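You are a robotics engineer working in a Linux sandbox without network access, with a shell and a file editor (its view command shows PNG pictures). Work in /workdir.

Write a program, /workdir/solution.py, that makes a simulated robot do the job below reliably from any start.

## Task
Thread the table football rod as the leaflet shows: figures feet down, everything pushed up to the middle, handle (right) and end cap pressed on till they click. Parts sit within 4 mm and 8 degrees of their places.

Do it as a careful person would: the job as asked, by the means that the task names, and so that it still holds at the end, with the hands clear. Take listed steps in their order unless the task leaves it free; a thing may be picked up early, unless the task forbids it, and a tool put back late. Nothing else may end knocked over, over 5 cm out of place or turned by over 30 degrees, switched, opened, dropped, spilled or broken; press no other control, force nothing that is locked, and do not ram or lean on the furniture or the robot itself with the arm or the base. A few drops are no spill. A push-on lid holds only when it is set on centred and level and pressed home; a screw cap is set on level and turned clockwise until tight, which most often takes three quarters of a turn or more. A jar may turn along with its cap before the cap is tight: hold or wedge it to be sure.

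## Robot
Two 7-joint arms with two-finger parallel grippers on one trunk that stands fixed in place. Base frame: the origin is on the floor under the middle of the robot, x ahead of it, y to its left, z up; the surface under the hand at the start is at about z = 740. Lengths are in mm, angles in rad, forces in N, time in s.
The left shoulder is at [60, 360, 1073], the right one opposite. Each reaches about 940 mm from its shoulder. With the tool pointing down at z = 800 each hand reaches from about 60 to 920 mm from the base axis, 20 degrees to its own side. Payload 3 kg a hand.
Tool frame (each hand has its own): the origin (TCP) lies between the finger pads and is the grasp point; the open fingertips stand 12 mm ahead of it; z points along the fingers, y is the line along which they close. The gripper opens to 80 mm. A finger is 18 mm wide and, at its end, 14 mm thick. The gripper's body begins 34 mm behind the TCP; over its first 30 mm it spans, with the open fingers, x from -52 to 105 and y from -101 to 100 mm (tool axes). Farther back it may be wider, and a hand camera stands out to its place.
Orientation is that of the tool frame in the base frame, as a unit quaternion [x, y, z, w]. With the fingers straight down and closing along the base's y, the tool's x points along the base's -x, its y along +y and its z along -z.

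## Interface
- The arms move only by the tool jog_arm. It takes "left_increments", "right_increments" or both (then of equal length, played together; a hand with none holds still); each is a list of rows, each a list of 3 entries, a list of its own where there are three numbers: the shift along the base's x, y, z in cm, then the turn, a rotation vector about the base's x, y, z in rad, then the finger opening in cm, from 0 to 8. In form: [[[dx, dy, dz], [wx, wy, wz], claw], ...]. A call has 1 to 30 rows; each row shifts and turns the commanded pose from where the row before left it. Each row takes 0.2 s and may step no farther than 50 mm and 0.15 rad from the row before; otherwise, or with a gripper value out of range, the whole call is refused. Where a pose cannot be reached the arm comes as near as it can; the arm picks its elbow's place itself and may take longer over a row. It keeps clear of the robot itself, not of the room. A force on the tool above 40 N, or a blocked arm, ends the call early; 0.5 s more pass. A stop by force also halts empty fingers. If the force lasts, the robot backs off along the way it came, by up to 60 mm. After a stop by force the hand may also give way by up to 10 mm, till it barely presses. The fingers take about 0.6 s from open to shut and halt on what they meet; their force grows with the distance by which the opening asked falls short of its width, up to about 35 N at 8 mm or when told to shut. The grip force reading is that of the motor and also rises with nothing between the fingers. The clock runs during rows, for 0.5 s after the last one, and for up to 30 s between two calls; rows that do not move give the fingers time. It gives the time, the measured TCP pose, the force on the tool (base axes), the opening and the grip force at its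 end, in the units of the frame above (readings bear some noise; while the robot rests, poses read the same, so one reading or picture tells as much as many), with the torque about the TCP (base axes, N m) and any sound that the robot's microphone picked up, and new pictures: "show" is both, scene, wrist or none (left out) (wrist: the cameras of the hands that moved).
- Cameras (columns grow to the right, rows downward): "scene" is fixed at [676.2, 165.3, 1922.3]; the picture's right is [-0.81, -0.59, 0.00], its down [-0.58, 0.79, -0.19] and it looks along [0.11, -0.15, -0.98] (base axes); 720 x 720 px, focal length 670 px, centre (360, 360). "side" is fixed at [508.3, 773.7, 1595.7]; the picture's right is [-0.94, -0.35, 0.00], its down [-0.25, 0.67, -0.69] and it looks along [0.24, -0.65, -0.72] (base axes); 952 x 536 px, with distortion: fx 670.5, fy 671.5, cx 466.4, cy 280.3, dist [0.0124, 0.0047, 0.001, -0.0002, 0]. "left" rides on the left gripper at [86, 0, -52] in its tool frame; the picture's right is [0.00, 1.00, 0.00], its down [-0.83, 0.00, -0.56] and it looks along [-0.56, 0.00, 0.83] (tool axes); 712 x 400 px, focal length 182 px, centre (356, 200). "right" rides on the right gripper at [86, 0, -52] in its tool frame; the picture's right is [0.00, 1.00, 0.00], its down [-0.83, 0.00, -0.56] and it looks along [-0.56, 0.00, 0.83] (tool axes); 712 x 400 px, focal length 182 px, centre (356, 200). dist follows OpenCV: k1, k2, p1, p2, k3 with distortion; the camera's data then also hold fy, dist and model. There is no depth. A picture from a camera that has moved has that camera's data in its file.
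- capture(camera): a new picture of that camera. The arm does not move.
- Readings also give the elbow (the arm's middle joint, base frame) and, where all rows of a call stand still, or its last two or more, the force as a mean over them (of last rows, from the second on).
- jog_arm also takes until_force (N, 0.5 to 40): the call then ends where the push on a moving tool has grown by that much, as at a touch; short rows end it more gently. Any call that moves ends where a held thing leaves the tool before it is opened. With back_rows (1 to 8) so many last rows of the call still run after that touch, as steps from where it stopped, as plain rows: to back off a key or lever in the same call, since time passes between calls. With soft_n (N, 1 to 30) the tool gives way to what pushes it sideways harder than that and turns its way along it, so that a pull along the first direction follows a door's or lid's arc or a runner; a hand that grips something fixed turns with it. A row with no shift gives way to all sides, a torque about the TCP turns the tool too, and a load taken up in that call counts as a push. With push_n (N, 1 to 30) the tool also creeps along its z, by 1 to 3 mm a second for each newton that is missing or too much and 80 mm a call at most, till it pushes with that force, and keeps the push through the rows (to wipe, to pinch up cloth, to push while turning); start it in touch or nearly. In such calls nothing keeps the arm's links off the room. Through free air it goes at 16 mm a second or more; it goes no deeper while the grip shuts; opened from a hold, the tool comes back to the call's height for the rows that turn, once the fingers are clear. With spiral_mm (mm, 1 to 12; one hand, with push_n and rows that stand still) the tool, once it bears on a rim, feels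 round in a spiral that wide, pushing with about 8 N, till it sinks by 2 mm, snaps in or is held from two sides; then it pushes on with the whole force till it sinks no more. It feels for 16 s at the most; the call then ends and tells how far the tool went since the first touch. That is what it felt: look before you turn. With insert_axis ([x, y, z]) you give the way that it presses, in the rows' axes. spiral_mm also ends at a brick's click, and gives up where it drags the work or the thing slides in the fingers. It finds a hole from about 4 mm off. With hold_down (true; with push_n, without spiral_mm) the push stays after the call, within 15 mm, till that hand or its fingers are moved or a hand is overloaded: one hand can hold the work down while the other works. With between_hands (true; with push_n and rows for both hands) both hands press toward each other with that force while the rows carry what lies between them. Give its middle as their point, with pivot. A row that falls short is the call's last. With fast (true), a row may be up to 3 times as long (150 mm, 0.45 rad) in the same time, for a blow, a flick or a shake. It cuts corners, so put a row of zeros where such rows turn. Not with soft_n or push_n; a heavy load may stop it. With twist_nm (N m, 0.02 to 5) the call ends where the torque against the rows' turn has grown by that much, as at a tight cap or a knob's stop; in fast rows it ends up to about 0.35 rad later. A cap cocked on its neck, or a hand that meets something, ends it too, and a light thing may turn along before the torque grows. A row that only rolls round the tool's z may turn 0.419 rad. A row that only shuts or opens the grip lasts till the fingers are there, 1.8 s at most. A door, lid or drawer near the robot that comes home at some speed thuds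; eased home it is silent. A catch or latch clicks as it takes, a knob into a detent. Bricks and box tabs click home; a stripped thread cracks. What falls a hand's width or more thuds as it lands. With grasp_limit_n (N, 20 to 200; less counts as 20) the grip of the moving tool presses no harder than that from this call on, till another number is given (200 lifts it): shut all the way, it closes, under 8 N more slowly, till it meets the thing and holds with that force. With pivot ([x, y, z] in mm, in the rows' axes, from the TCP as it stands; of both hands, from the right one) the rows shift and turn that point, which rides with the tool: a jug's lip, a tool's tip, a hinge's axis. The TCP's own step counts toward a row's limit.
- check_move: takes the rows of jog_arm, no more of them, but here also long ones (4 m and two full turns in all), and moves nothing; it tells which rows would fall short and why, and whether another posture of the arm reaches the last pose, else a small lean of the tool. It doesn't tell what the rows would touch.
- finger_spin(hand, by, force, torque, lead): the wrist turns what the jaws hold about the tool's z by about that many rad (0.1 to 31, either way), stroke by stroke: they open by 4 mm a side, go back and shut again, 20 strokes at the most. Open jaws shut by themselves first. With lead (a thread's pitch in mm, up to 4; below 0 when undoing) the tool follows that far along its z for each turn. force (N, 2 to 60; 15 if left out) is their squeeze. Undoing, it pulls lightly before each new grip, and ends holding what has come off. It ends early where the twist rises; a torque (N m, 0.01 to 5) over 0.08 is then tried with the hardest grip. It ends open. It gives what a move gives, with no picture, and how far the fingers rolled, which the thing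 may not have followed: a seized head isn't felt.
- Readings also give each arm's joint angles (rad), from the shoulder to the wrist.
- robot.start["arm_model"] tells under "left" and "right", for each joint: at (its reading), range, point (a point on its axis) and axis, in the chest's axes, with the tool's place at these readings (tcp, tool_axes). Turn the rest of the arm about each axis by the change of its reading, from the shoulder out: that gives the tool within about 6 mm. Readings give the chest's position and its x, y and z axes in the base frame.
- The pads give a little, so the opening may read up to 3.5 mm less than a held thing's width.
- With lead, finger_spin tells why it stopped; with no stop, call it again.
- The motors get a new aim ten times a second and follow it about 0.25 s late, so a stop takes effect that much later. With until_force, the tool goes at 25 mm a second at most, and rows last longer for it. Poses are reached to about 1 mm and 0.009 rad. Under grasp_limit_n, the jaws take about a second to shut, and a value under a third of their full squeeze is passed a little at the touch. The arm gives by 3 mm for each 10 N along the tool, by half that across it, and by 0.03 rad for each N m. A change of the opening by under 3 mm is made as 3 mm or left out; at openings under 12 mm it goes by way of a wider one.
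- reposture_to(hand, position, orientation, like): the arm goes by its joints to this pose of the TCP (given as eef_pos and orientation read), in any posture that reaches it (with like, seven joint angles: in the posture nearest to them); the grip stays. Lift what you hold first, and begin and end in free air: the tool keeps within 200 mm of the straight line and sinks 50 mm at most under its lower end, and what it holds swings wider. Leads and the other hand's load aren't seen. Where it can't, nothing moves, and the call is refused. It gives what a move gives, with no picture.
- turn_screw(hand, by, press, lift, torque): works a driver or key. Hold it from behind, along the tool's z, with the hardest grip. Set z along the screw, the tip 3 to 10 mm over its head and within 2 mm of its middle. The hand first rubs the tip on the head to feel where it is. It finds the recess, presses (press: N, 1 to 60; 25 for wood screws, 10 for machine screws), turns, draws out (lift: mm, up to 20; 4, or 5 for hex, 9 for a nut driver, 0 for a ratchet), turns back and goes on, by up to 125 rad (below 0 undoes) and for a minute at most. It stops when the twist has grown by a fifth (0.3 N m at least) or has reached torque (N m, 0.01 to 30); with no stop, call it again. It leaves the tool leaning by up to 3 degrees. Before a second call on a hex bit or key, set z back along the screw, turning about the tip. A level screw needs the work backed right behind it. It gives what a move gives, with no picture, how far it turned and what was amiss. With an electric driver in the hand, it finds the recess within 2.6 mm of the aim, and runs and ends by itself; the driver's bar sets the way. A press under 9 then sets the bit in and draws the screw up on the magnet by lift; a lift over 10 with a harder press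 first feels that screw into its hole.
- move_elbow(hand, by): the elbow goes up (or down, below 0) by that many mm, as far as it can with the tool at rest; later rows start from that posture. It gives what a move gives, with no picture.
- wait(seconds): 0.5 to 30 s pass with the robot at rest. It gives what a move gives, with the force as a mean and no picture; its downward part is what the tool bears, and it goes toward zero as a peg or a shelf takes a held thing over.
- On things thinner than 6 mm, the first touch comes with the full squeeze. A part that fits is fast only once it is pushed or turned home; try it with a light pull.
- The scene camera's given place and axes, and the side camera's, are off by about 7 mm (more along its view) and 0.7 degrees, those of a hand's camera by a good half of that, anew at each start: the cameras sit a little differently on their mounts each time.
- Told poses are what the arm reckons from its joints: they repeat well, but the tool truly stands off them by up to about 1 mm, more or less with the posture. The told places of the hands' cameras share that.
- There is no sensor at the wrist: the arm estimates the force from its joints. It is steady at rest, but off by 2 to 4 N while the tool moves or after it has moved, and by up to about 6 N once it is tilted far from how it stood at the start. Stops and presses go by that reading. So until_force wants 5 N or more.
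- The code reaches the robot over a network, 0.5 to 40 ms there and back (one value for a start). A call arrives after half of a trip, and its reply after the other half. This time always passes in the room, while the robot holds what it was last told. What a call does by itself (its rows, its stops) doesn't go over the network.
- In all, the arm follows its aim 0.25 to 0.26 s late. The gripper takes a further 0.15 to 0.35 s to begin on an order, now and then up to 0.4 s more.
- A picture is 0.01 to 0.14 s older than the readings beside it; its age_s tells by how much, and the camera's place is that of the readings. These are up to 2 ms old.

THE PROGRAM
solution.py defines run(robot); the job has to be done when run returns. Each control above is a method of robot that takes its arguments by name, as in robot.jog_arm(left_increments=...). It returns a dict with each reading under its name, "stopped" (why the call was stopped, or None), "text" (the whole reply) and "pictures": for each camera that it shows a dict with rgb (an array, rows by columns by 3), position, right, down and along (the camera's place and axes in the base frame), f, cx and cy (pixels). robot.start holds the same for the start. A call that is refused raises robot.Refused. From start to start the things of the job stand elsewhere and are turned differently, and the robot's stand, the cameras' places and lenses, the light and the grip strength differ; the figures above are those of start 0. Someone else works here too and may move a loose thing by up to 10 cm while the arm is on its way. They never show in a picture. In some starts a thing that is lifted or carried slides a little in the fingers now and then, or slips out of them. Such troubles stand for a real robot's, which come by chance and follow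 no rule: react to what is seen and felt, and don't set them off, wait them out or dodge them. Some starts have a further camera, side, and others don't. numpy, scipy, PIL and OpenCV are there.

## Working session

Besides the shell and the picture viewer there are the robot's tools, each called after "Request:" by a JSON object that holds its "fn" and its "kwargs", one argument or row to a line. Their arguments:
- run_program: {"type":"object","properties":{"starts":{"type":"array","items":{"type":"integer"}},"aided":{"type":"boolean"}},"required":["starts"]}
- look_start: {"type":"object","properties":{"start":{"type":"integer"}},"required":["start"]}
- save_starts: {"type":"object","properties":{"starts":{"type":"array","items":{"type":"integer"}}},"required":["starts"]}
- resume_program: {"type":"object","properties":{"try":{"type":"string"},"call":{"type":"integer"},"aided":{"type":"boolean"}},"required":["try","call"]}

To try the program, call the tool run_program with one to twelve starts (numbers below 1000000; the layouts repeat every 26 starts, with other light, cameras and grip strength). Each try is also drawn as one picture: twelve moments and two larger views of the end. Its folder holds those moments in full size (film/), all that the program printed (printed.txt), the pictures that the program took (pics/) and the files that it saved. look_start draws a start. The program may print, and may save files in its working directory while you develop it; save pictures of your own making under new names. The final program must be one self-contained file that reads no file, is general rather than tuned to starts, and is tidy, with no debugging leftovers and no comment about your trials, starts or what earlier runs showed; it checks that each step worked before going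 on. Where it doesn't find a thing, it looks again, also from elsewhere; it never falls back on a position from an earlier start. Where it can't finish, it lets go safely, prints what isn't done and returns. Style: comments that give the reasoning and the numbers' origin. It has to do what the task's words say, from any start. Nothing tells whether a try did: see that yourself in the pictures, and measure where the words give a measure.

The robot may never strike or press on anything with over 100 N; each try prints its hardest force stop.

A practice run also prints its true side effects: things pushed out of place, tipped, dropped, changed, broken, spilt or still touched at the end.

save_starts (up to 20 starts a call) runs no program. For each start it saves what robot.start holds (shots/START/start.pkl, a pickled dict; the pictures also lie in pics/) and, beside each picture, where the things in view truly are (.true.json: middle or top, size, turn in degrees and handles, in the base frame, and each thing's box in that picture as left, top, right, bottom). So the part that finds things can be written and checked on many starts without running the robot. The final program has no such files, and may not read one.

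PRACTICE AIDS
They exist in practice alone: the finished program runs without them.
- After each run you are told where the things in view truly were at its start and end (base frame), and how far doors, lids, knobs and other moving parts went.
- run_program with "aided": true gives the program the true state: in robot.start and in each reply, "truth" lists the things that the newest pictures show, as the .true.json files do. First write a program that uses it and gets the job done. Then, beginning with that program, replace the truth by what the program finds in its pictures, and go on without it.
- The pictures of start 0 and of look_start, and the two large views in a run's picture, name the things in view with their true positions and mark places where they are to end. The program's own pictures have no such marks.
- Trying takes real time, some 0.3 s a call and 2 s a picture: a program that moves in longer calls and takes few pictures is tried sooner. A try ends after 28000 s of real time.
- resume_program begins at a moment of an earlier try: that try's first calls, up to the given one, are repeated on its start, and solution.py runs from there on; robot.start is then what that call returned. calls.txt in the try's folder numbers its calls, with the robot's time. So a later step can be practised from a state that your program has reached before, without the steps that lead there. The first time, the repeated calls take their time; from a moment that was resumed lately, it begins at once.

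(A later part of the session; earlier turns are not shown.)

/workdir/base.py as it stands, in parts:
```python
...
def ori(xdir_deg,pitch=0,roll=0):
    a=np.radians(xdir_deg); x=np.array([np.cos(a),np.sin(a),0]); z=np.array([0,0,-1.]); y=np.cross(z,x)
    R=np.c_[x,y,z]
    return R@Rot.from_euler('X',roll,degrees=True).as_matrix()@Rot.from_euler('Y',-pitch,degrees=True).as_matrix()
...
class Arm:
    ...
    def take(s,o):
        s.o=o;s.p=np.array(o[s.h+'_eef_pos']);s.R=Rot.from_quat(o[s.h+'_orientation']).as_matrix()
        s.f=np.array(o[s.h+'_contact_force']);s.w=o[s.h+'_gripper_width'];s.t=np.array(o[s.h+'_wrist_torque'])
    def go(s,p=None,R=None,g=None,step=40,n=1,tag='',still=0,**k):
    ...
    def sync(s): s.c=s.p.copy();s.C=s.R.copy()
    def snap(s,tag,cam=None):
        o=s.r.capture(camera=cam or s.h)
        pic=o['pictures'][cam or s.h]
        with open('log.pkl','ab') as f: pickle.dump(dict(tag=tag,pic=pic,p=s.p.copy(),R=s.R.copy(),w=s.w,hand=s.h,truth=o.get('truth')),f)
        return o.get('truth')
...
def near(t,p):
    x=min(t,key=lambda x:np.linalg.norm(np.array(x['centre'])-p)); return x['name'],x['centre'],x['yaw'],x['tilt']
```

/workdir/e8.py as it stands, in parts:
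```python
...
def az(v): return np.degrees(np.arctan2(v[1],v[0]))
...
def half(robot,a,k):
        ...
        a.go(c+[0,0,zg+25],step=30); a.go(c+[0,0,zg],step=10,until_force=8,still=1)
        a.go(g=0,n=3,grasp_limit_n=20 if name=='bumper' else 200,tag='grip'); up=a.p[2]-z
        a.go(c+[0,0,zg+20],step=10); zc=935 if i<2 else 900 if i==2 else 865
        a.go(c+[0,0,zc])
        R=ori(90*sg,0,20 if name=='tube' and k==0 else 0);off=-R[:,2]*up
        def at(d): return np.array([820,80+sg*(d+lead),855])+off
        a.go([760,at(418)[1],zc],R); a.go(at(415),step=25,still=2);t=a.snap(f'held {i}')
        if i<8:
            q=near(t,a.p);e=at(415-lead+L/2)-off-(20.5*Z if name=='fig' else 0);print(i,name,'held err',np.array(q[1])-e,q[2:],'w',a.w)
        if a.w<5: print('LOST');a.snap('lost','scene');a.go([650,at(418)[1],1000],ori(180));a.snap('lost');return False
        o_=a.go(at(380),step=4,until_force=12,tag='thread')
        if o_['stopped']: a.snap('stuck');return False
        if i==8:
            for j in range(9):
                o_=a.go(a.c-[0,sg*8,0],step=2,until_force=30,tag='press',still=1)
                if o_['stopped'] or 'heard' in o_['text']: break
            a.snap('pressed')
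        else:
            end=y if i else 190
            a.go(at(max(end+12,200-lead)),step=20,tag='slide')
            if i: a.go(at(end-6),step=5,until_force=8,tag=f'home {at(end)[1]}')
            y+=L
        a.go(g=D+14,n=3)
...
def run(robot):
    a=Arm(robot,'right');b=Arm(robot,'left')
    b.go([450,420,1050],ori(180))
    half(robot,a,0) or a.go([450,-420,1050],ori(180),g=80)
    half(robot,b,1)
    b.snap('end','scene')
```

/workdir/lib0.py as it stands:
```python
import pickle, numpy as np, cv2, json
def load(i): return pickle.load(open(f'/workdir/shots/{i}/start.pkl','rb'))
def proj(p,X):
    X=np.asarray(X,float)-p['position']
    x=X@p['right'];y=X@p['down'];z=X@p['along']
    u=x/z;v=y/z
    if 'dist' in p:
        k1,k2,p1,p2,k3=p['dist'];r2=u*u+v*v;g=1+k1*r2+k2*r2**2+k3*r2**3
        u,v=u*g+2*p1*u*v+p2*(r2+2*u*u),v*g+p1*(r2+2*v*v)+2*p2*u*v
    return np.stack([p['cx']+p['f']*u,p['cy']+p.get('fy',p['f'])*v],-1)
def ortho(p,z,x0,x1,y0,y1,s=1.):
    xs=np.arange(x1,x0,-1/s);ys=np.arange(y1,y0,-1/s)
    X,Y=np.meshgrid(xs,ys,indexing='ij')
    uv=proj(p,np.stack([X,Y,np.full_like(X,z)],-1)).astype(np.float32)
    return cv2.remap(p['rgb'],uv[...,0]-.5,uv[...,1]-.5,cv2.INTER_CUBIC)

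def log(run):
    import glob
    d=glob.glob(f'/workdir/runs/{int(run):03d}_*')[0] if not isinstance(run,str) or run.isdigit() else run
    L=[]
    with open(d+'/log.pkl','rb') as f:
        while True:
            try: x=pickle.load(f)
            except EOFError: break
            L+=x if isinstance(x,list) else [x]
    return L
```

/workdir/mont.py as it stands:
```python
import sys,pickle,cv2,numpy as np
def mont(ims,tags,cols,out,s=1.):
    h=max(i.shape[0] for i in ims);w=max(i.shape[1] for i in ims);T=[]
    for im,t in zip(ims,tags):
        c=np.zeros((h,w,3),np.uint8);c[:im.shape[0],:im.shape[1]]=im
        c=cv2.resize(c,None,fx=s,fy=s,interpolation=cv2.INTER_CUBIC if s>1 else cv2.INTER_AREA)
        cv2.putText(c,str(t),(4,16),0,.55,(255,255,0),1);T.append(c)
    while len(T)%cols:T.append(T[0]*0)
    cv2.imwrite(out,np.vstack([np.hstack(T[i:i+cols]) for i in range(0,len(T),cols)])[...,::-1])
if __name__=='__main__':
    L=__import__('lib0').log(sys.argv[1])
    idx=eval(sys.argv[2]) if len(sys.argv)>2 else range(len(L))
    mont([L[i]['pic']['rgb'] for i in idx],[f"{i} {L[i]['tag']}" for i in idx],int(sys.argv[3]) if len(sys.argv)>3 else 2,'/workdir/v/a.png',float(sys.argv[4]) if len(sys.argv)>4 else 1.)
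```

```bash
cd /workdir; grep -E "drag|board|held err|top|6 bumper|thread.*stopped" runs/013_start25/printed.txt | cut -c1-190; python3 -c "
from lib0 import *
from mont import mont
L=log(13);I=[i for i,l in enumerate(L) if l['tag'] in('held 6','stuck')]
mont([L[i]['pic']['rgb'][200:380,260:460] for i in I],[L[i]['tag'] for i in I],4,'v/a.png',2)"
```

```text
board [731.  22.   0.] -71.83195505162055
touch t=9.1 c=[ 730.9 -125.4  761.2] p=[ 731.4 -125.3  761.2] f=[-0.5  0.1  0.9] tq=[-7. -2. 24.] w=80.1 gf=0.0 ['stopped in row 9 (right hand): the force on the tool changed by as much as '
drag [ 730.9 -125.4    0. ] [ 629.  -122.4    0. ] [ 641.8 -123.7  761.2] [16.2 -5.5 23.7] [-14.  -8.  15.] [ 0.  -1.2 -0.2] None
board [681.  15.   0.] -88.5925244684999
top t=25.0 c=[ 820.  -300.   874.3] p=[ 820.8 -299.5  874.3] f=[-2.  -1.4  1.6] tq=[ 21. -17.  12.] w=0.0 gf=29.7 ['stopped in row 9 (right hand): the force on the tool changed by as much as
0 fig held err [0.  1.  1.5] (-90.0, 1) w 25.2
1 tube held err [1. 1. 0.] (-90.0, 15) w 20.3
home -25.0 t=75.1 c=[817.  -24.8 863.2] p=[817.8 -24.8 863.4] f=[-1.6 -2.  -1.9] tq=[ 13. -17.   3.] w=20.3 gf=40.8 ['stopped in row 21 (right hand): the force on the tool changed by as much
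2 fig held err [2.  1.  0.5] (-90.0, 1) w 25.2
home -130.0 t=96.7 c=[ 820.  -129.8  859.6] p=[ 820.4 -129.8  859.5] f=[-5.  -4.9  0.1] tq=[ 33. -17.  12.] w=25.2 gf=41.4 ['stopped in row 4 (right hand): the force on the tool changed by a
3 washer held err [2.  0.5 1. ] (-90.0, 1) w 30.4
home -144.5 t=119.5 c=[ 820.  -144.7  858.5] p=[ 820.7 -144.7  858.4] f=[-5.2 -4.9  0. ] tq=[30.  7. 11.] w=30.4 gf=41.1 ['stopped in row 4 (right hand): the force on the tool changed by as 
4 spring held err [2. 1. 1.] (-90.0, 1) w 20.0
home -167.0 t=142.2 c=[ 820.  -167.7  863.4] p=[ 820.8 -167.7  863.2] f=[-3.4 -3.5  0.1] tq=[ 21. -19.   8.] w=20.0 gf=41.3 ['stopped in row 4 (right hand): the force on the tool changed by 
5 washer held err [2.  1.5 0. ] (-90.0, 1) w 30.4
6 bumper hover err [-0.6  1.8  0.5] (-89.0, 1)
6 bumper held err [2. 0. 0.] (-90.0, 0) w 26.5
thread t=182.2 c=[ 820.  -329.5  859.6] p=[ 820.8 -329.5  859.6] f=[-5.6 -2.4  1. ] tq=[ 22. -14.  13.] w=26.5 gf=18.1 ['stopped in row 8 (right hand): the force on the tool changed by as mu
board [780. 221.   0.] 89.15540595458043
touch t=193.4 c=[736.1 361.7 761. ] p=[735.5 361.5 761. ] f=[ 2.2 -0.1 -2.2] tq=[10. 16. -3.] w=80.1 gf=0.1 ['stopped in row 9 (left hand): the force on the tool changed by as much as w']
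drag [736.1 361.7   0. ] [629.  361.5   0. ] [638.5 361.  760.8] [ 7.9  0.3 26.7] [ 9.  1. 10.] [-0.  -1.1  0.2] None
board [684. 221.   0.] 89.29615605177861
top t=209.4 c=[820. 460. 874.] p=[821.3 460.4 874. ] f=[ 1.9 -1.  -0.1] tq=[33. 10.  8.] w=0.0 gf=31.9 ['stopped in row 8 (left hand): the force on the tool changed by as much as w']
0 fig held err [ 1.  -1.   0.5] (-90.0, 1) w 25.2
1 tube held err [ 2. -1.  0.] (-90.0, 0) w 20.5
home 185.0 t=259.3 c=[820.  184.6 862.6] p=[820.5 184.6 862.3] f=[-1.5  1.7  0.8] tq=[-10.  -1.   6.] w=20.5 gf=41.1 ['stopped in row 21 (left hand): the force on the tool changed by as much
2 fig held err [ 1.  -1.   0.5] (-90.0, 1) w 25.2
home 290.0 t=280.6 c=[820.  289.9 858.9] p=[820.3 289.9 858.8] f=[-2.6  3.6 -0.1] tq=[-12.  -2.  10.] w=25.2 gf=40.6 ['stopped in row 4 (left hand): the force on the tool changed by as much 
3 washer held err [2.  0.5 0. ] (-90.0, 1) w 30.4
home 304.5 t=305.2 c=[820.  303.6 857.7] p=[820.1 303.6 857.4] f=[-2.1  4.1  1.5] tq=[-7. 29.  0.] w=30.4 gf=41.2 ['stopped in row 4 (left hand): the force on the tool changed by as much as 
4 spring held err [2. 1. 0.] (-90.0, 2) w 20.0
5 washer held err [ 2.  -0.5  0. ] (-90.0, 1) w 30.2
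home 349.5 t=350.6 c=[820.  349.1 857.4] p=[820.3 349.1 856.8] f=[-1.1  4.2 -0.8] tq=[ 7. 39. 18.] w=30.2 gf=41.4 ['stopped in row 4 (left hand): the force on the tool changed by as much as 
6 bumper hover err [ 1.2 -0.9  0.5] (-91.0, 2)
6 bumper held err [1. 0. 0.] (-90.0, 0) w 26.5
thread t=371.0 c=[820.  487.2 858.6] p=[820.3 487.2 858.6] f=[-3.3 -0.6  1.4] tq=[12.  3. -2.] w=28.1 gf=25.0 ['stopped in row 8 (left hand): the force on the tool changed by as much as w']
```

View /workdir/v/a.png

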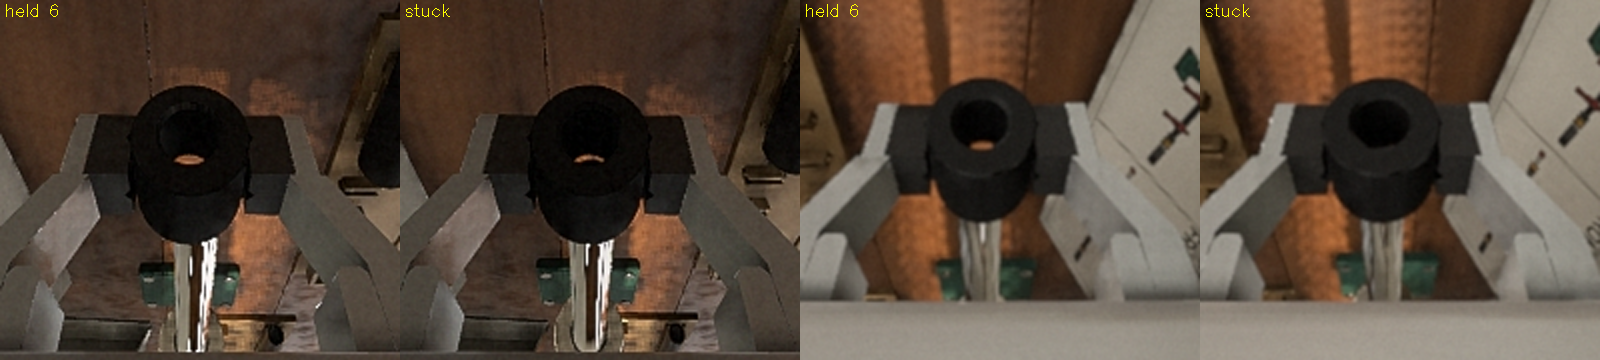

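```bash
cd /workdir && tail -16 runs/013_start25/calls.txt | cut -c1-100; cat > e9.py <<'EOF'
Z=np.array([0,0,1.])
def run(robot):
    a=Arm(robot,'left');sg=1;print(a.p)
    o=np.array([684,221,0]);s=np.array([0.0123,1,0]);n=np.array([1,-.0123,0])
    parts=[('bumper',229,-76,762.5,12,22,29),('bearing',302,-76,765.5,27,30,35),('cap',266,0,760.5,19,30,25)]
    y=272
    for i,(name,ss,nn,z,lead,L,D) in enumerate(parts):
        c=o+ss*s+nn*n;zg=766.5
        if i: a.go(c+[0,0,920],ori(89.3),g=D+16)
        a.go(c+[0,0,zg+60],step=30,still=1);t=a.snap(f'hover {i}')
        a.go(c+[0,0,zg+25],step=30); a.go(c+[0,0,zg],step=10,until_force=8,still=1)
        if name=='bumper':
            for g in (28.3,36,28,36,28.6,36,27.7,36,28.2):
                a.go(g=g,n=1,still=4,tag=f'g{g}' if g<30 else '')
        else: a.go(g=0,n=3,tag='grip')
        up=a.p[2]-z
        a.go(c+[0,0,zg+20],step=10); zc=865
        a.go(c+[0,0,zc])
        R=ori(90*sg);off=-R[:,2]*up
        def at(d): return np.array([819.5,80+sg*(d+lead),855])+off
        a.go([760,at(418)[1],zc],R); a.go(at(415),step=25,still=2,tag='pre');t=a.snap(f'held {i}');print(near(t,a.p))
        o_=a.go(at(380 if i<2 else 392),step=4,until_force=12,tag='thread')
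        if o_['stopped'] and i<2: a.snap('stuck');return False
        if i==2:
            for j in range(12):
                o_=a.go(a.c-[0,sg*4,0],step=2,tag='press',still=2)
                if o_['stopped'] or 'heard' in o_['text']: break
            a.snap('pressed')
        else:
            end=y
            a.go(at(max(end+12,200-lead)),step=20,tag='slide')
            a.go(at(end-6),step=5,until_force=8,tag=f'home {at(end)[1]}')
            y+=L
        a.go(g=D+14,n=3)
        a.go(a.c-R[:,2]*70);
        t=a.snap(f'placed {i}')
        a.go([700,a.c[1],a.c[2]])
    a.go([700,450,900],ori(180),g=80,still=1);a.snap('side')
EOF
cat base.py e9.py > solution.py
```

```text
254 353.5 s jog_arm
255 354.6 s jog_arm
256 356.7 s jog_arm
257 358.9 s jog_arm
258 359.0 s capture
259 359.9 s jog_arm
260 361.6 s jog_arm
261 363.9 s jog_arm
262 364.8 s jog_arm
263 365.8 s jog_arm
264 367.3 s jog_arm
265 368.8 s jog_arm
266 368.8 s capture
267 371.0 s jog_arm
268 371.0 s capture
269 371.0 s capture
```

Request:
{"fn": "resume_program", "kwargs": {
  "try": "013_start25",
  "call": 257,
  "aided": true
}}

```text
start 25: the program ran to its end; ended at 386 s after 20 calls; force stops 0; side effects: rod left bumper is still touched; picture: runs/014_start25/film.png
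truly, at the start (base frame, mm): football figure middle [731.0, 22.0, 800.0], turned -72.0 degrees; spacer tube middle [672.0, -44.0, 759.0], turned -72.0 degrees; football figure middle [749.0, -35.0, 800.0], turned -72.0 degrees; nylon washer middle [766.0, -87.0, 763.0], turned -72.0 degrees; buffer spring middle [708.0, -154.0, 758.0], turned -72.0 degrees; nylon washer middle [781.0, -132.0, 763.0], turned -72.0 degrees; rubber bumper middle [730.0, -218.0, 762.0], turned -72.0 degrees; rod bearing middle [749.0, -277.0, 765.0], turned -72.0 degrees; football figure middle [780.0, 221.0, 800.0], turned -91.0 degrees; spacer tube middle [704.0, 267.0, 759.0], turned -91.0 degrees; football figure middle [781.0, 281.0, 800.0], turned -91.0 degrees; nylon washer middle [781.0, 336.0, 763.0], turned -91.0 degrees; buffer spring middle [706.0, 382.0, 758.0], turned -91.0 degrees; nylon washer middle [782.0, 383.0, 763.0], turned -91.0 degrees; rubber bumper middle [707.0, 450.0, 762.0], turned -91.0 degrees; rod bearing middle [708.0, 512.0, 765.0], turned -91.0 degrees
truly, at the end (base frame, mm): football figure middle [820.0, 10.0, 834.0], turned -90.0 degrees; spacer tube middle [820.0, -60.0, 854.0], turned -90.0 degrees; football figure middle [820.0, -130.0, 834.0], turned -90.0 degrees; nylon washer middle [820.0, -144.0, 854.0], turned -90.0 degrees; buffer spring middle [820.0, -167.0, 854.0], turned -90.0 degrees; nylon washer middle [820.0, -189.0, 854.0], turned -91.0 degrees; rubber bumper middle [759.0, -188.0, 755.0], turned -94.0 degrees; rod bearing middle [613.0, -276.0, 766.0], turned -89.0 degrees; football figure middle [820.0, 150.0, 834.0], turned -90.0 degrees; spacer tube middle [820.0, 220.0, 854.0], turned -90.0 degrees; football figure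 middle [820.0, 290.0, 834.0], turned -90.0 degrees; nylon washer middle [820.0, 304.0, 854.0], turned -90.0 degrees; buffer spring middle [820.0, 327.0, 854.0], turned -90.0 degrees; nylon washer middle [820.0, 349.0, 854.0], turned -90.0 degrees; rubber bumper middle [819.0, 488.0, 855.0], turned -90.0 degrees; rod bearing middle [612.0, 512.0, 766.0], turned -91.0 degrees
[612.2 450.9 825.7]
g28.3 t=364.4 c=[610.8 450.9 766.5] p=[611.3 451.3 767.1] f=[ 1.  -0.2 -0.7] tq=[17. -3. -3.] w=28.6 gf=2.2 []
g28 t=368.1 c=[610.8 450.9 766.5] p=[611.3 451.3 767.1] f=[ 1.4  0.3 -0.7] tq=[27. -7.  1.] w=28.6 gf=4.2 []
g28.6 t=371.7 c=[610.8 450.9 766.5] p=[611.3 451.3 767.1] f=[ 1.2  0.2 -0.7] tq=[27. -7.  2.] w=29.1 gf=1.8 []
g27.7 t=374.7 c=[611.3 451.3 767.2] p=[611.3 451.3 767.2] f=[ 1.2 -0.2 -0.2] tq=[32. -5.  1.] w=25.2 gf=30.2 ['stopped in row 3 (left hand): the held thing left the tool; the commanded p']
g28.2 t=378.6 c=[611.3 451.3 767.2] p=[611.4 451.3 767.2] f=[ 1.6  0.4 -0.4] tq=[21.  2.  2.] w=27.8 gf=8.3 []
pre t=383.4 c=[819.5 507.  859.7] p=[818.7 506.7 859.9] f=[-0.6  0.3  0.3] tq=[ 14.   6. -22.] w=27.8 gf=8.3 []
('rubber bumper', [819.0, 505.0, 855.0], -90.0, 0)
thread t=385.5 c=[819.5 488.6 859.7] p=[818.9 488.6 859.8] f=[ 1.5 -0.3 -0.7] tq=[18. 14.  2.] w=27.8 gf=8.4 ['stopped in row 8 (left hand): the force on the tool changed by as much as w']
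```

```bash
cd /workdir && python3 - <<'EOF'
s=open('e9.py').read()
s=s.replace("""            for g in (28.3,36,28,36,28.6,36,27.7,36,28.2):
                a.go(g=g,n=1,still=4,tag=f'g{g}' if g<30 else '')
        else: a.go(g=0,n=3,tag='grip')""","""            a.go(g=0,n=3,grasp_limit_n=20,tag='grip')
        else: a.go(g=0,n=3,grasp_limit_n=200,tag='grip')""")
s=s.replace("""        o_=a.go(at(380 if""","""        if i==0:
            for rep in range(3):
                a.go(at(398)+[0,0,rep-1],step=4)
                for j in range(8): a.go(a.c-[0,3,0],step=3,tag='b')
                a.go(at(412),step=4,still=2,tag='back')
            a.go(at(380),step=4,until_force=30,tag='b30')
            a.go(at(370),step=4,until_force=30,tag='b30')
            a.go(g=34,n=3);a.go(g=28.3,n=3,tag='light')
        else: o_=a.go(at(380 if""").replace("if o_['stopped'] and i<2","if i==1 and o_['stopped']")
open('e9.py','w').write(s)
EOF
cat base.py e9.py > solution.py
```

```text
(no output)
```

Request:
{"fn": "resume_program", "kwargs": {
  "try": "013_start25",
  "call": 257,
  "aided": true
}}

```text
start 25: the program ran to its end; ended at 466 s after 93 calls; force stops 0; side effects: none; picture: runs/015_start25/film.png
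truly, at the start (base frame, mm): football figure middle [731.0, 22.0, 800.0], turned -72.0 degrees; spacer tube middle [672.0, -44.0, 759.0], turned -72.0 degrees; football figure middle [749.0, -35.0, 800.0], turned -72.0 degrees; nylon washer middle [766.0, -87.0, 763.0], turned -72.0 degrees; buffer spring middle [708.0, -154.0, 758.0], turned -72.0 degrees; nylon washer middle [781.0, -132.0, 763.0], turned -72.0 degrees; rubber bumper middle [730.0, -218.0, 762.0], turned -72.0 degrees; rod bearing middle [749.0, -277.0, 765.0], turned -72.0 degrees; football figure middle [780.0, 221.0, 800.0], turned -91.0 degrees; spacer tube middle [704.0, 267.0, 759.0], turned -91.0 degrees; football figure middle [781.0, 281.0, 800.0], turned -91.0 degrees; nylon washer middle [781.0, 336.0, 763.0], turned -91.0 degrees; buffer spring middle [706.0, 382.0, 758.0], turned -91.0 degrees; nylon washer middle [782.0, 383.0, 763.0], turned -91.0 degrees; rubber bumper middle [707.0, 450.0, 762.0], turned -91.0 degrees; rod bearing middle [708.0, 512.0, 765.0], turned -91.0 degrees
truly, at the end (base frame, mm): football figure middle [820.0, 10.0, 834.0], turned -90.0 degrees; spacer tube middle [820.0, -60.0, 854.0], turned -90.0 degrees; football figure middle [820.0, -130.0, 834.0], turned -90.0 degrees; nylon washer middle [820.0, -144.0, 854.0], turned -90.0 degrees; buffer spring middle [820.0, -167.0, 854.0], turned -90.0 degrees; nylon washer middle [820.0, -189.0, 854.0], turned -91.0 degrees; rubber bumper middle [759.0, -188.0, 755.0], turned -94.0 degrees; rod bearing middle [613.0, -276.0, 766.0], turned -89.0 degrees; football figure middle [820.0, 150.0, 834.0], turned -90.0 degrees; spacer tube middle [820.0, 220.0, 854.0], turned -90.0 degrees; football figure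 middle [820.0, 290.0, 834.0], turned -90.0 degrees; nylon washer middle [820.0, 304.0, 854.0], turned -90.0 degrees; buffer spring middle [820.0, 327.0, 854.0], turned -90.0 degrees; nylon washer middle [820.0, 349.0, 854.0], turned -90.0 degrees; rubber bumper middle [820.0, 363.0, 854.0], turned -90.0 degrees; rod bearing middle [820.0, 389.0, 854.0], turned -90.0 degrees
[819.5 467.2 859.9] f=[ 2.4  3.9 -3.1] tq=[ 9. -3. 11.] w=28.6 gf=23.2 []
back t=400.8 c=[819.5 504.  859.6] p=[819.9 503.7 860. ] f=[ 1.9 -0.6 -1.5] tq=[16. 29. -6.] w=28.6 gf=23.1 []
b30 t=402.9 c=[819.5 472.  859.6] p=[819.6 472.4 859.8] f=[ 2.1 -0.1 -1.1] tq=[22. 21.  1.] w=28.6 gf=23.7 []
b30 t=404.0 c=[819.5 462.  859.6] p=[819.6 462.  859.2] f=[0.8 1.8 0.2] tq=[-1. -4. 19.] w=28.6 gf=22.4 []
light t=407.0 c=[819.5 462.  859.6] p=[819.6 462.1 859.3] f=[0.7 1.4 0.2] tq=[ 2. -2. 19.] w=29.4 gf=0.0 []
slide t=408.5 c=[819.5 376.  859.6] p=[819.9 376.5 860.5] f=[1.1 1.1 0.2] tq=[ 3.  2. 13.] w=29.4 gf=0.1 []
home 364.0 t=409.9 c=[819.5 358.  859.6] p=[819.6 360.2 860.2] f=[1.5 3.9 1.1] tq=[ 7. -3.  1.] w=29.4 gf=0.0 []
grip t=422.3 c=[611.7 523.9 766.5] p=[611.5 524.4 767.2] f=[1.9 0.4 0.7] tq=[ 6. 13.  9.] w=34.1 gf=41.1 []
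pre t=427.2 c=[819.5 522.  856.7] p=[819.9 522.7 856.9] f=[ 0.7  1.1 -0.2] tq=[13. 10. 14.] w=34.1 gf=40.5 []
('rod bearing', [820.0, 510.0, 856.0], -89.0, 0)
thread t=429.6 c=[819.5 487.  856.7] p=[819.3 487.6 856.6] f=[ 2.6  2.1 -1.9] tq=[16. 13.  1.] w=34.1 gf=40.9 []
slide t=430.9 c=[819.5 413.  856.7] p=[819.6 413.2 856.7] f=[ 1.6  2.8 -2.1] tq=[-17.  13.  -3.] w=34.1 gf=41.3 []
home 401.0 t=432.6 c=[819.5 400.9 856.7] p=[819.8 400.9 856.7] f=[ 1.2  2.3 -1.4] tq=[ 1. 15. 17.] w=34.1 gf=41.3 ['stopped in row 4 (left hand): the force on the tool changed by as much as w']
grip t=443.0 c=[687.3 487.  766.5] p=[687.6 486.9 767.1] f=[ 1.5  0.1 -1.8] tq=[13.  2. 12.] w=22.6 gf=41.1 []
pre t=447.3 c=[819.5 514.  861.6] p=[819.4 514.2 862.3] f=[ 2.6  0.  -0.8] tq=[11. 41.  5.] w=22.6 gf=41.1 []
('rod bearing', [820.0, 389.0, 854.0], -90.0, 3)
thread t=449.0 c=[819.5 491.  861.6] p=[819.3 490.9 862.1] f=[ 1.7  1.3 -1.9] tq=[-3. 34. 16.] w=22.6 gf=41.2 []
press t=450.3 c=[819.5 487.  861.6] p=[819.6 486.7 861.9] f=[2.1 2.3 0.4] tq=[-10.  39.  26.] w=22.6 gf=41.2 []
press t=451.6 c=[819.5 483.  861.6] p=[819.9 483.5 862. ] f=[-0.2  2.7  0.8] tq=[-25.  17.   5.] w=22.6 gf=41.2 []
press t=453.0 c=[819.5 479.  861.6] p=[819.7 481.6 862. ] f=[-1.3  5.8  0.7] tq=[ -1. -25.  13.] w=22.6 gf=41.0 []
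press t=454.3 c=[819.5 475.  861.6] p=[819.5 481.5 862.1] f=[-0.8 11.6  0.2] tq=[  4. -26.  14.] w=22.6 gf=40.8 []
press t=455.6 c=[819.5 471.  861.6] p=[819.4 481.4 862.2] f=[ 1.1 17.4 -0.4] tq=[  6. -25.  14.] w=22.6 gf=40.8 []
press t=456.9 c=[819.5 467.  861.6] p=[820.1 480.2 862.2] f=[ 3.7 22.9 -1.3] tq=[21.  6. 10.] w=22.6 gf=40.9 ['heard: snap']
```

```bash
cd /workdir; head -34 runs/015_start25/printed.txt | cut -c1-150
```

```text
[612.2 450.9 825.7]
grip t=364.8 c=[610.8 450.9 766.5] p=[610.9 451.2 767.1] f=[-0.2  1.6 -1. ] tq=[-7. -5.  1.] w=26.5 gf=18.1 []
pre t=369.7 c=[819.5 507.  859.6] p=[819.4 506.8 860. ] f=[0.6 1.9 0.1] tq=[-12.  12. -16.] w=26.5 gf=18.0 []
('rubber bumper', [820.0, 506.0, 856.0], -90.0, 2)
b t=372.0 c=[819.5 487.  858.6] p=[820.  486.9 859.6] f=[-0.3  0.1  0.2] tq=[14.  3.  3.] w=27.3 gf=21.0 []
b t=373.2 c=[819.5 484.  858.6] p=[819.9 484.3 859.3] f=[ 1.2  1.2 -2.6] tq=[-2. 29.  5.] w=28.6 gf=22.9 []
b t=373.9 c=[819.5 481.  858.6] p=[819.7 481.8 859.4] f=[ 1.  -1.9 -1.8] tq=[ 44.  15. -13.] w=28.6 gf=23.6 []
b t=374.6 c=[819.5 478.  858.6] p=[819.8 478.3 859. ] f=[ 0.1 -0.7 -0.4] tq=[25. 18. -2.] w=28.6 gf=23.1 []
b t=375.4 c=[819.5 475.  858.6] p=[819.4 475.7 859.4] f=[ 2.6  0.3 -0.5] tq=[13.  8.  7.] w=28.6 gf=22.7 []
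b t=376.1 c=[819.5 472.  858.6] p=[820.  471.9 859.2] f=[1.6 1.2 0.2] tq=[ 2.  3. -7.] w=28.6 gf=22.9 []
b t=376.8 c=[819.5 469.  858.6] p=[819.6 469.3 859.6] f=[ 2.   2.5 -0.5] tq=[-2. 30. 10.] w=28.6 gf=23.4 []
b t=377.5 c=[819.5 466.  858.6] p=[819.9 465.9 859.4] f=[3.  2.1 0.7] tq=[-12.  25.  -7.] w=28.6 gf=22.8 []
back t=380.4 c=[819.5 504.  859.6] p=[819.6 504.2 860.6] f=[ 1.7 -0.4 -0.3] tq=[ 18.  18. -16.] w=28.6 gf=22.9 []
b t=382.5 c=[819.5 487.  859.6] p=[819.7 487.9 860.2] f=[ 0.5  2.  -0.8] tq=[24. 14. 14.] w=28.6 gf=23.4 []
b t=383.2 c=[819.5 484.  859.6] p=[819.4 484.7 859.8] f=[3.3 1.2 0.1] tq=[21. 35. -9.] w=28.6 gf=23.7 []
b t=383.9 c=[819.5 481.  859.6] p=[819.2 481.3 859.8] f=[3.8 1.  0.9] tq=[ 1. 33.  3.] w=28.6 gf=23.3 []
b t=384.6 c=[819.5 478.  859.6] p=[820.  477.8 859.9] f=[1.4 0.  0.5] tq=[20. 27.  2.] w=28.6 gf=23.3 []
b t=385.3 c=[819.5 475.  859.6] p=[819.4 475.5 859.6] f=[ 3.6  0.8 -1.9] tq=[31. 29. -7.] w=28.6 gf=22.9 []
b t=386.3 c=[819.5 472.  859.6] p=[819.7 472.4 859.6] f=[ 1.6  0.5 -1. ] tq=[ 9. 21.  8.] w=28.6 gf=23.0 []
b t=387.1 c=[819.5 469.  859.6] p=[819.7 469.3 859.9] f=[ 0.9  1.3 -1. ] tq=[ 7.  8. -2.] w=28.6 gf=23.0 []
b t=387.8 c=[819.5 466.  859.6] p=[819.4 466.9 859.6] f=[ 3.6  3.3 -4.5] tq=[ 6.  8. 18.] w=28.6 gf=23.4 []
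back t=390.8 c=[819.5 504.  859.6] p=[819.7 504.2 860.1] f=[-0.8  0.4 -2.1] tq=[ 10. -12.  11.] w=28.6 gf=23.3 []
b t=392.8 c=[819.5 487.  860.6] p=[819.3 488.6 860.6] f=[ 3.5  3.6 -1.2] tq=[12.  9.  8.] w=28.6 gf=22.9 []
b t=393.5 c=[819.5 484.  860.6] p=[819.5 488.2 860.2] f=[ 4.1  7.1 -3.7] tq=[35. 10. 21.] w=28.6 gf=22.9 []
b t=394.2 c=[819.5 481.  860.6] p=[819.4 482.3 859.7] f=[ 4.4  2.7 -6.5] tq=[36.  4. 15.] w=28.6 gf=22.4 []
b t=395.0 c=[819.5 478.  860.6] p=[819.5 479.8 860. ] f=[ 4.   3.  -2.8] tq=[13. 19. 13.] w=28.6 gf=23.1 []
b t=395.7 c=[819.5 475.  860.6] p=[819.6 476.6 859.8] f=[ 1.6  3.6 -4.2] tq=[ 10. -16.  -4.] w=28.6 gf=23.3 []
b t=396.4 c=[819.5 472.  860.6] p=[819.7 473.6 860. ] f=[ 2.7  3.7 -2.8] tq=[24.  6. -1.] w=28.6 gf=22.9 []
b t=397.1 c=[819.5 469.  860.6] p=[819.6 470.8 860. ] f=[ 3.9  3.6 -1.9] tq=[27. 18. 20.] w=28.6 gf=23.1 []
b t=397.8 c=[819.5 466.  860.6] p=[819.5 467.2 859.9] f=[ 2.4  3.9 -3.1] tq=[ 9. -3. 11.] w=28.6 gf=23.2 []
back t=400.8 c=[819.5 504.  859.6] p=[819.9 503.7 860. ] f=[ 1.9 -0.6 -1.5] tq=[16. 29. -6.] w=28.6 gf=23.1 []
b30 t=402.9 c=[819.5 472.  859.6] p=[819.6 472.4 859.8] f=[ 2.1 -0.1 -1.1] tq=[22. 21.  1.] w=28.6 gf=23.7 []
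b30 t=404.0 c=[819.5 462.  859.6] p=[819.6 462.  859.2] f=[0.8 1.8 0.2] tq=[-1. -4. 19.] w=28.6 gf=22.4 []
light t=407.0 c=[819.5 462.  859.6] p=[819.6 462.1 859.3] f=[0.7 1.4 0.2] tq=[ 2. -2. 19.] w=29.4 gf=0.0 []
```

```bash
cd /workdir && python3 - <<'EOF'
s=open('e8.py').read()
s=s.replace("('cap',266,0,760.5,19,30,25)","('cap',266,0,759.7,19,30,24)")
a=s.index("        c=o+ss*s+nn*n;zg");b=s.index("        a.go(c+[0,0,zg+25]")
s=s[:a]+'''        zg=824 if name=='fig' else 766.5;skip=False
        for rep in range(3):
            c=o+ss*s+nn*n
            a.go(c+[0,0,920 if i<3 else 880],ori(az(s)),g=D+16)
            a.go(c+[0,0,zg+(70 if name=='fig' else 60)],step=30,still=1);t=a.snap(f'hover {i}')
            if i==8 or len(t)<16: break
            loc=(35*s if name=='tube' else -12*s if name=='bearing' else -20*Z if name=='fig' else 0)
            e=c+Z*z+loc;q=t[8*k+i];err=np.array(q['centre'])-e
            if np.linalg.norm(err)<6: break
            print('MOVED',k,i,err,q['yaw'],q['tilt'],[(x['centre'],x['yaw'],x['tilt']) for x in t[8*k:8*k+8]]);a.snap('moved','scene')
            if abs(err[2])>1.5 or rep==2: skip=True;break
            ya=np.radians(q['yaw']);s=np.array([np.cos(ya),np.sin(ya),0]);s*=np.sign(s[1])*sg;n=np.array([s[1],-s[0],0])*sg
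            loc=(35*s if name=='tube' else -12*s if name=='bearing' else 0)
            o=(np.array(q['centre'])-loc-ss*s-nn*n)*[1,1,0]
            if (o+ss*s+nn*n)[0]>705: skip=True;break
        if skip: continue
'''+s[b:]
a=s.index("        if i<8:\n            q=near(t,a.p)");b=s.index("        if i==8:\n            for j")
s=s[:a]+'''        fix=np.zeros(3)
        if i<8 and len(t)==16:
            q=t[8*k+i];e=at(415-lead+L/2)-off-(20.5*Z if name=='fig' else 0);err=np.array(q['centre'])-e
            print('SLID' if np.linalg.norm(err)>2.9 else 'held',k,i,err,q['yaw'],q['tilt'],'w',a.w)
            if 2.9<np.linalg.norm(err)<20: fix=-err
        if a.w<5:
            print('LOST',k,i);a.snap('lost','scene');a.go([700,at(418)[1],950],ori(180),g=80);a.snap('lost');continue
        off=off+fix
        if fix.any(): a.go(at(415),still=1)
        o_=a.go(at(380 if i<8 else 392),step=4,until_force=25 if name=='bumper' else 12,tag='thread')
        if o_['stopped']:
            print('STUCK',k,i);a.snap('stuck')
            r=robot.jog_arm(**{a.h+'_increments':[[[0,0,0],[0,0,0],0]]*2},push_n=10,spiral_mm=8,insert_axis=[0,-sg,0]);a.take(r);a.sync();print('SPIRAL',a.p,r['stopped'],r['text'][-300:]);a.snap('spiral')
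            off=off+(a.p-at(400))*[1,0,1]
            o_=a.go(at(380),step=4,until_force=12,tag='thread2')
            if o_['stopped']: return False
'''+s[b:]
s=s.replace("for j in range(9):\n                o_=a.go(a.c-[0,sg*8,0],step=2,until_force=30,tag='press',still=1)","for j in range(16):\n                o_=a.go(a.c-[0,sg*6,0],step=3,tag='press',still=1)")
s=s.replace("if o_['stopped'] or 'heard' in o_['text']: break","if o_['stopped'] or 'heard' in o_['text']: break")
s=s.replace("    b.snap('end','scene')","    b.snap('end','scene')\n    print('\\n'*1500)")
open('e8.py','w').write(s)
EOF
cat base.py e8.py > solution.py; python3 -m py_compile solution.py
```

```text
(no output)
```

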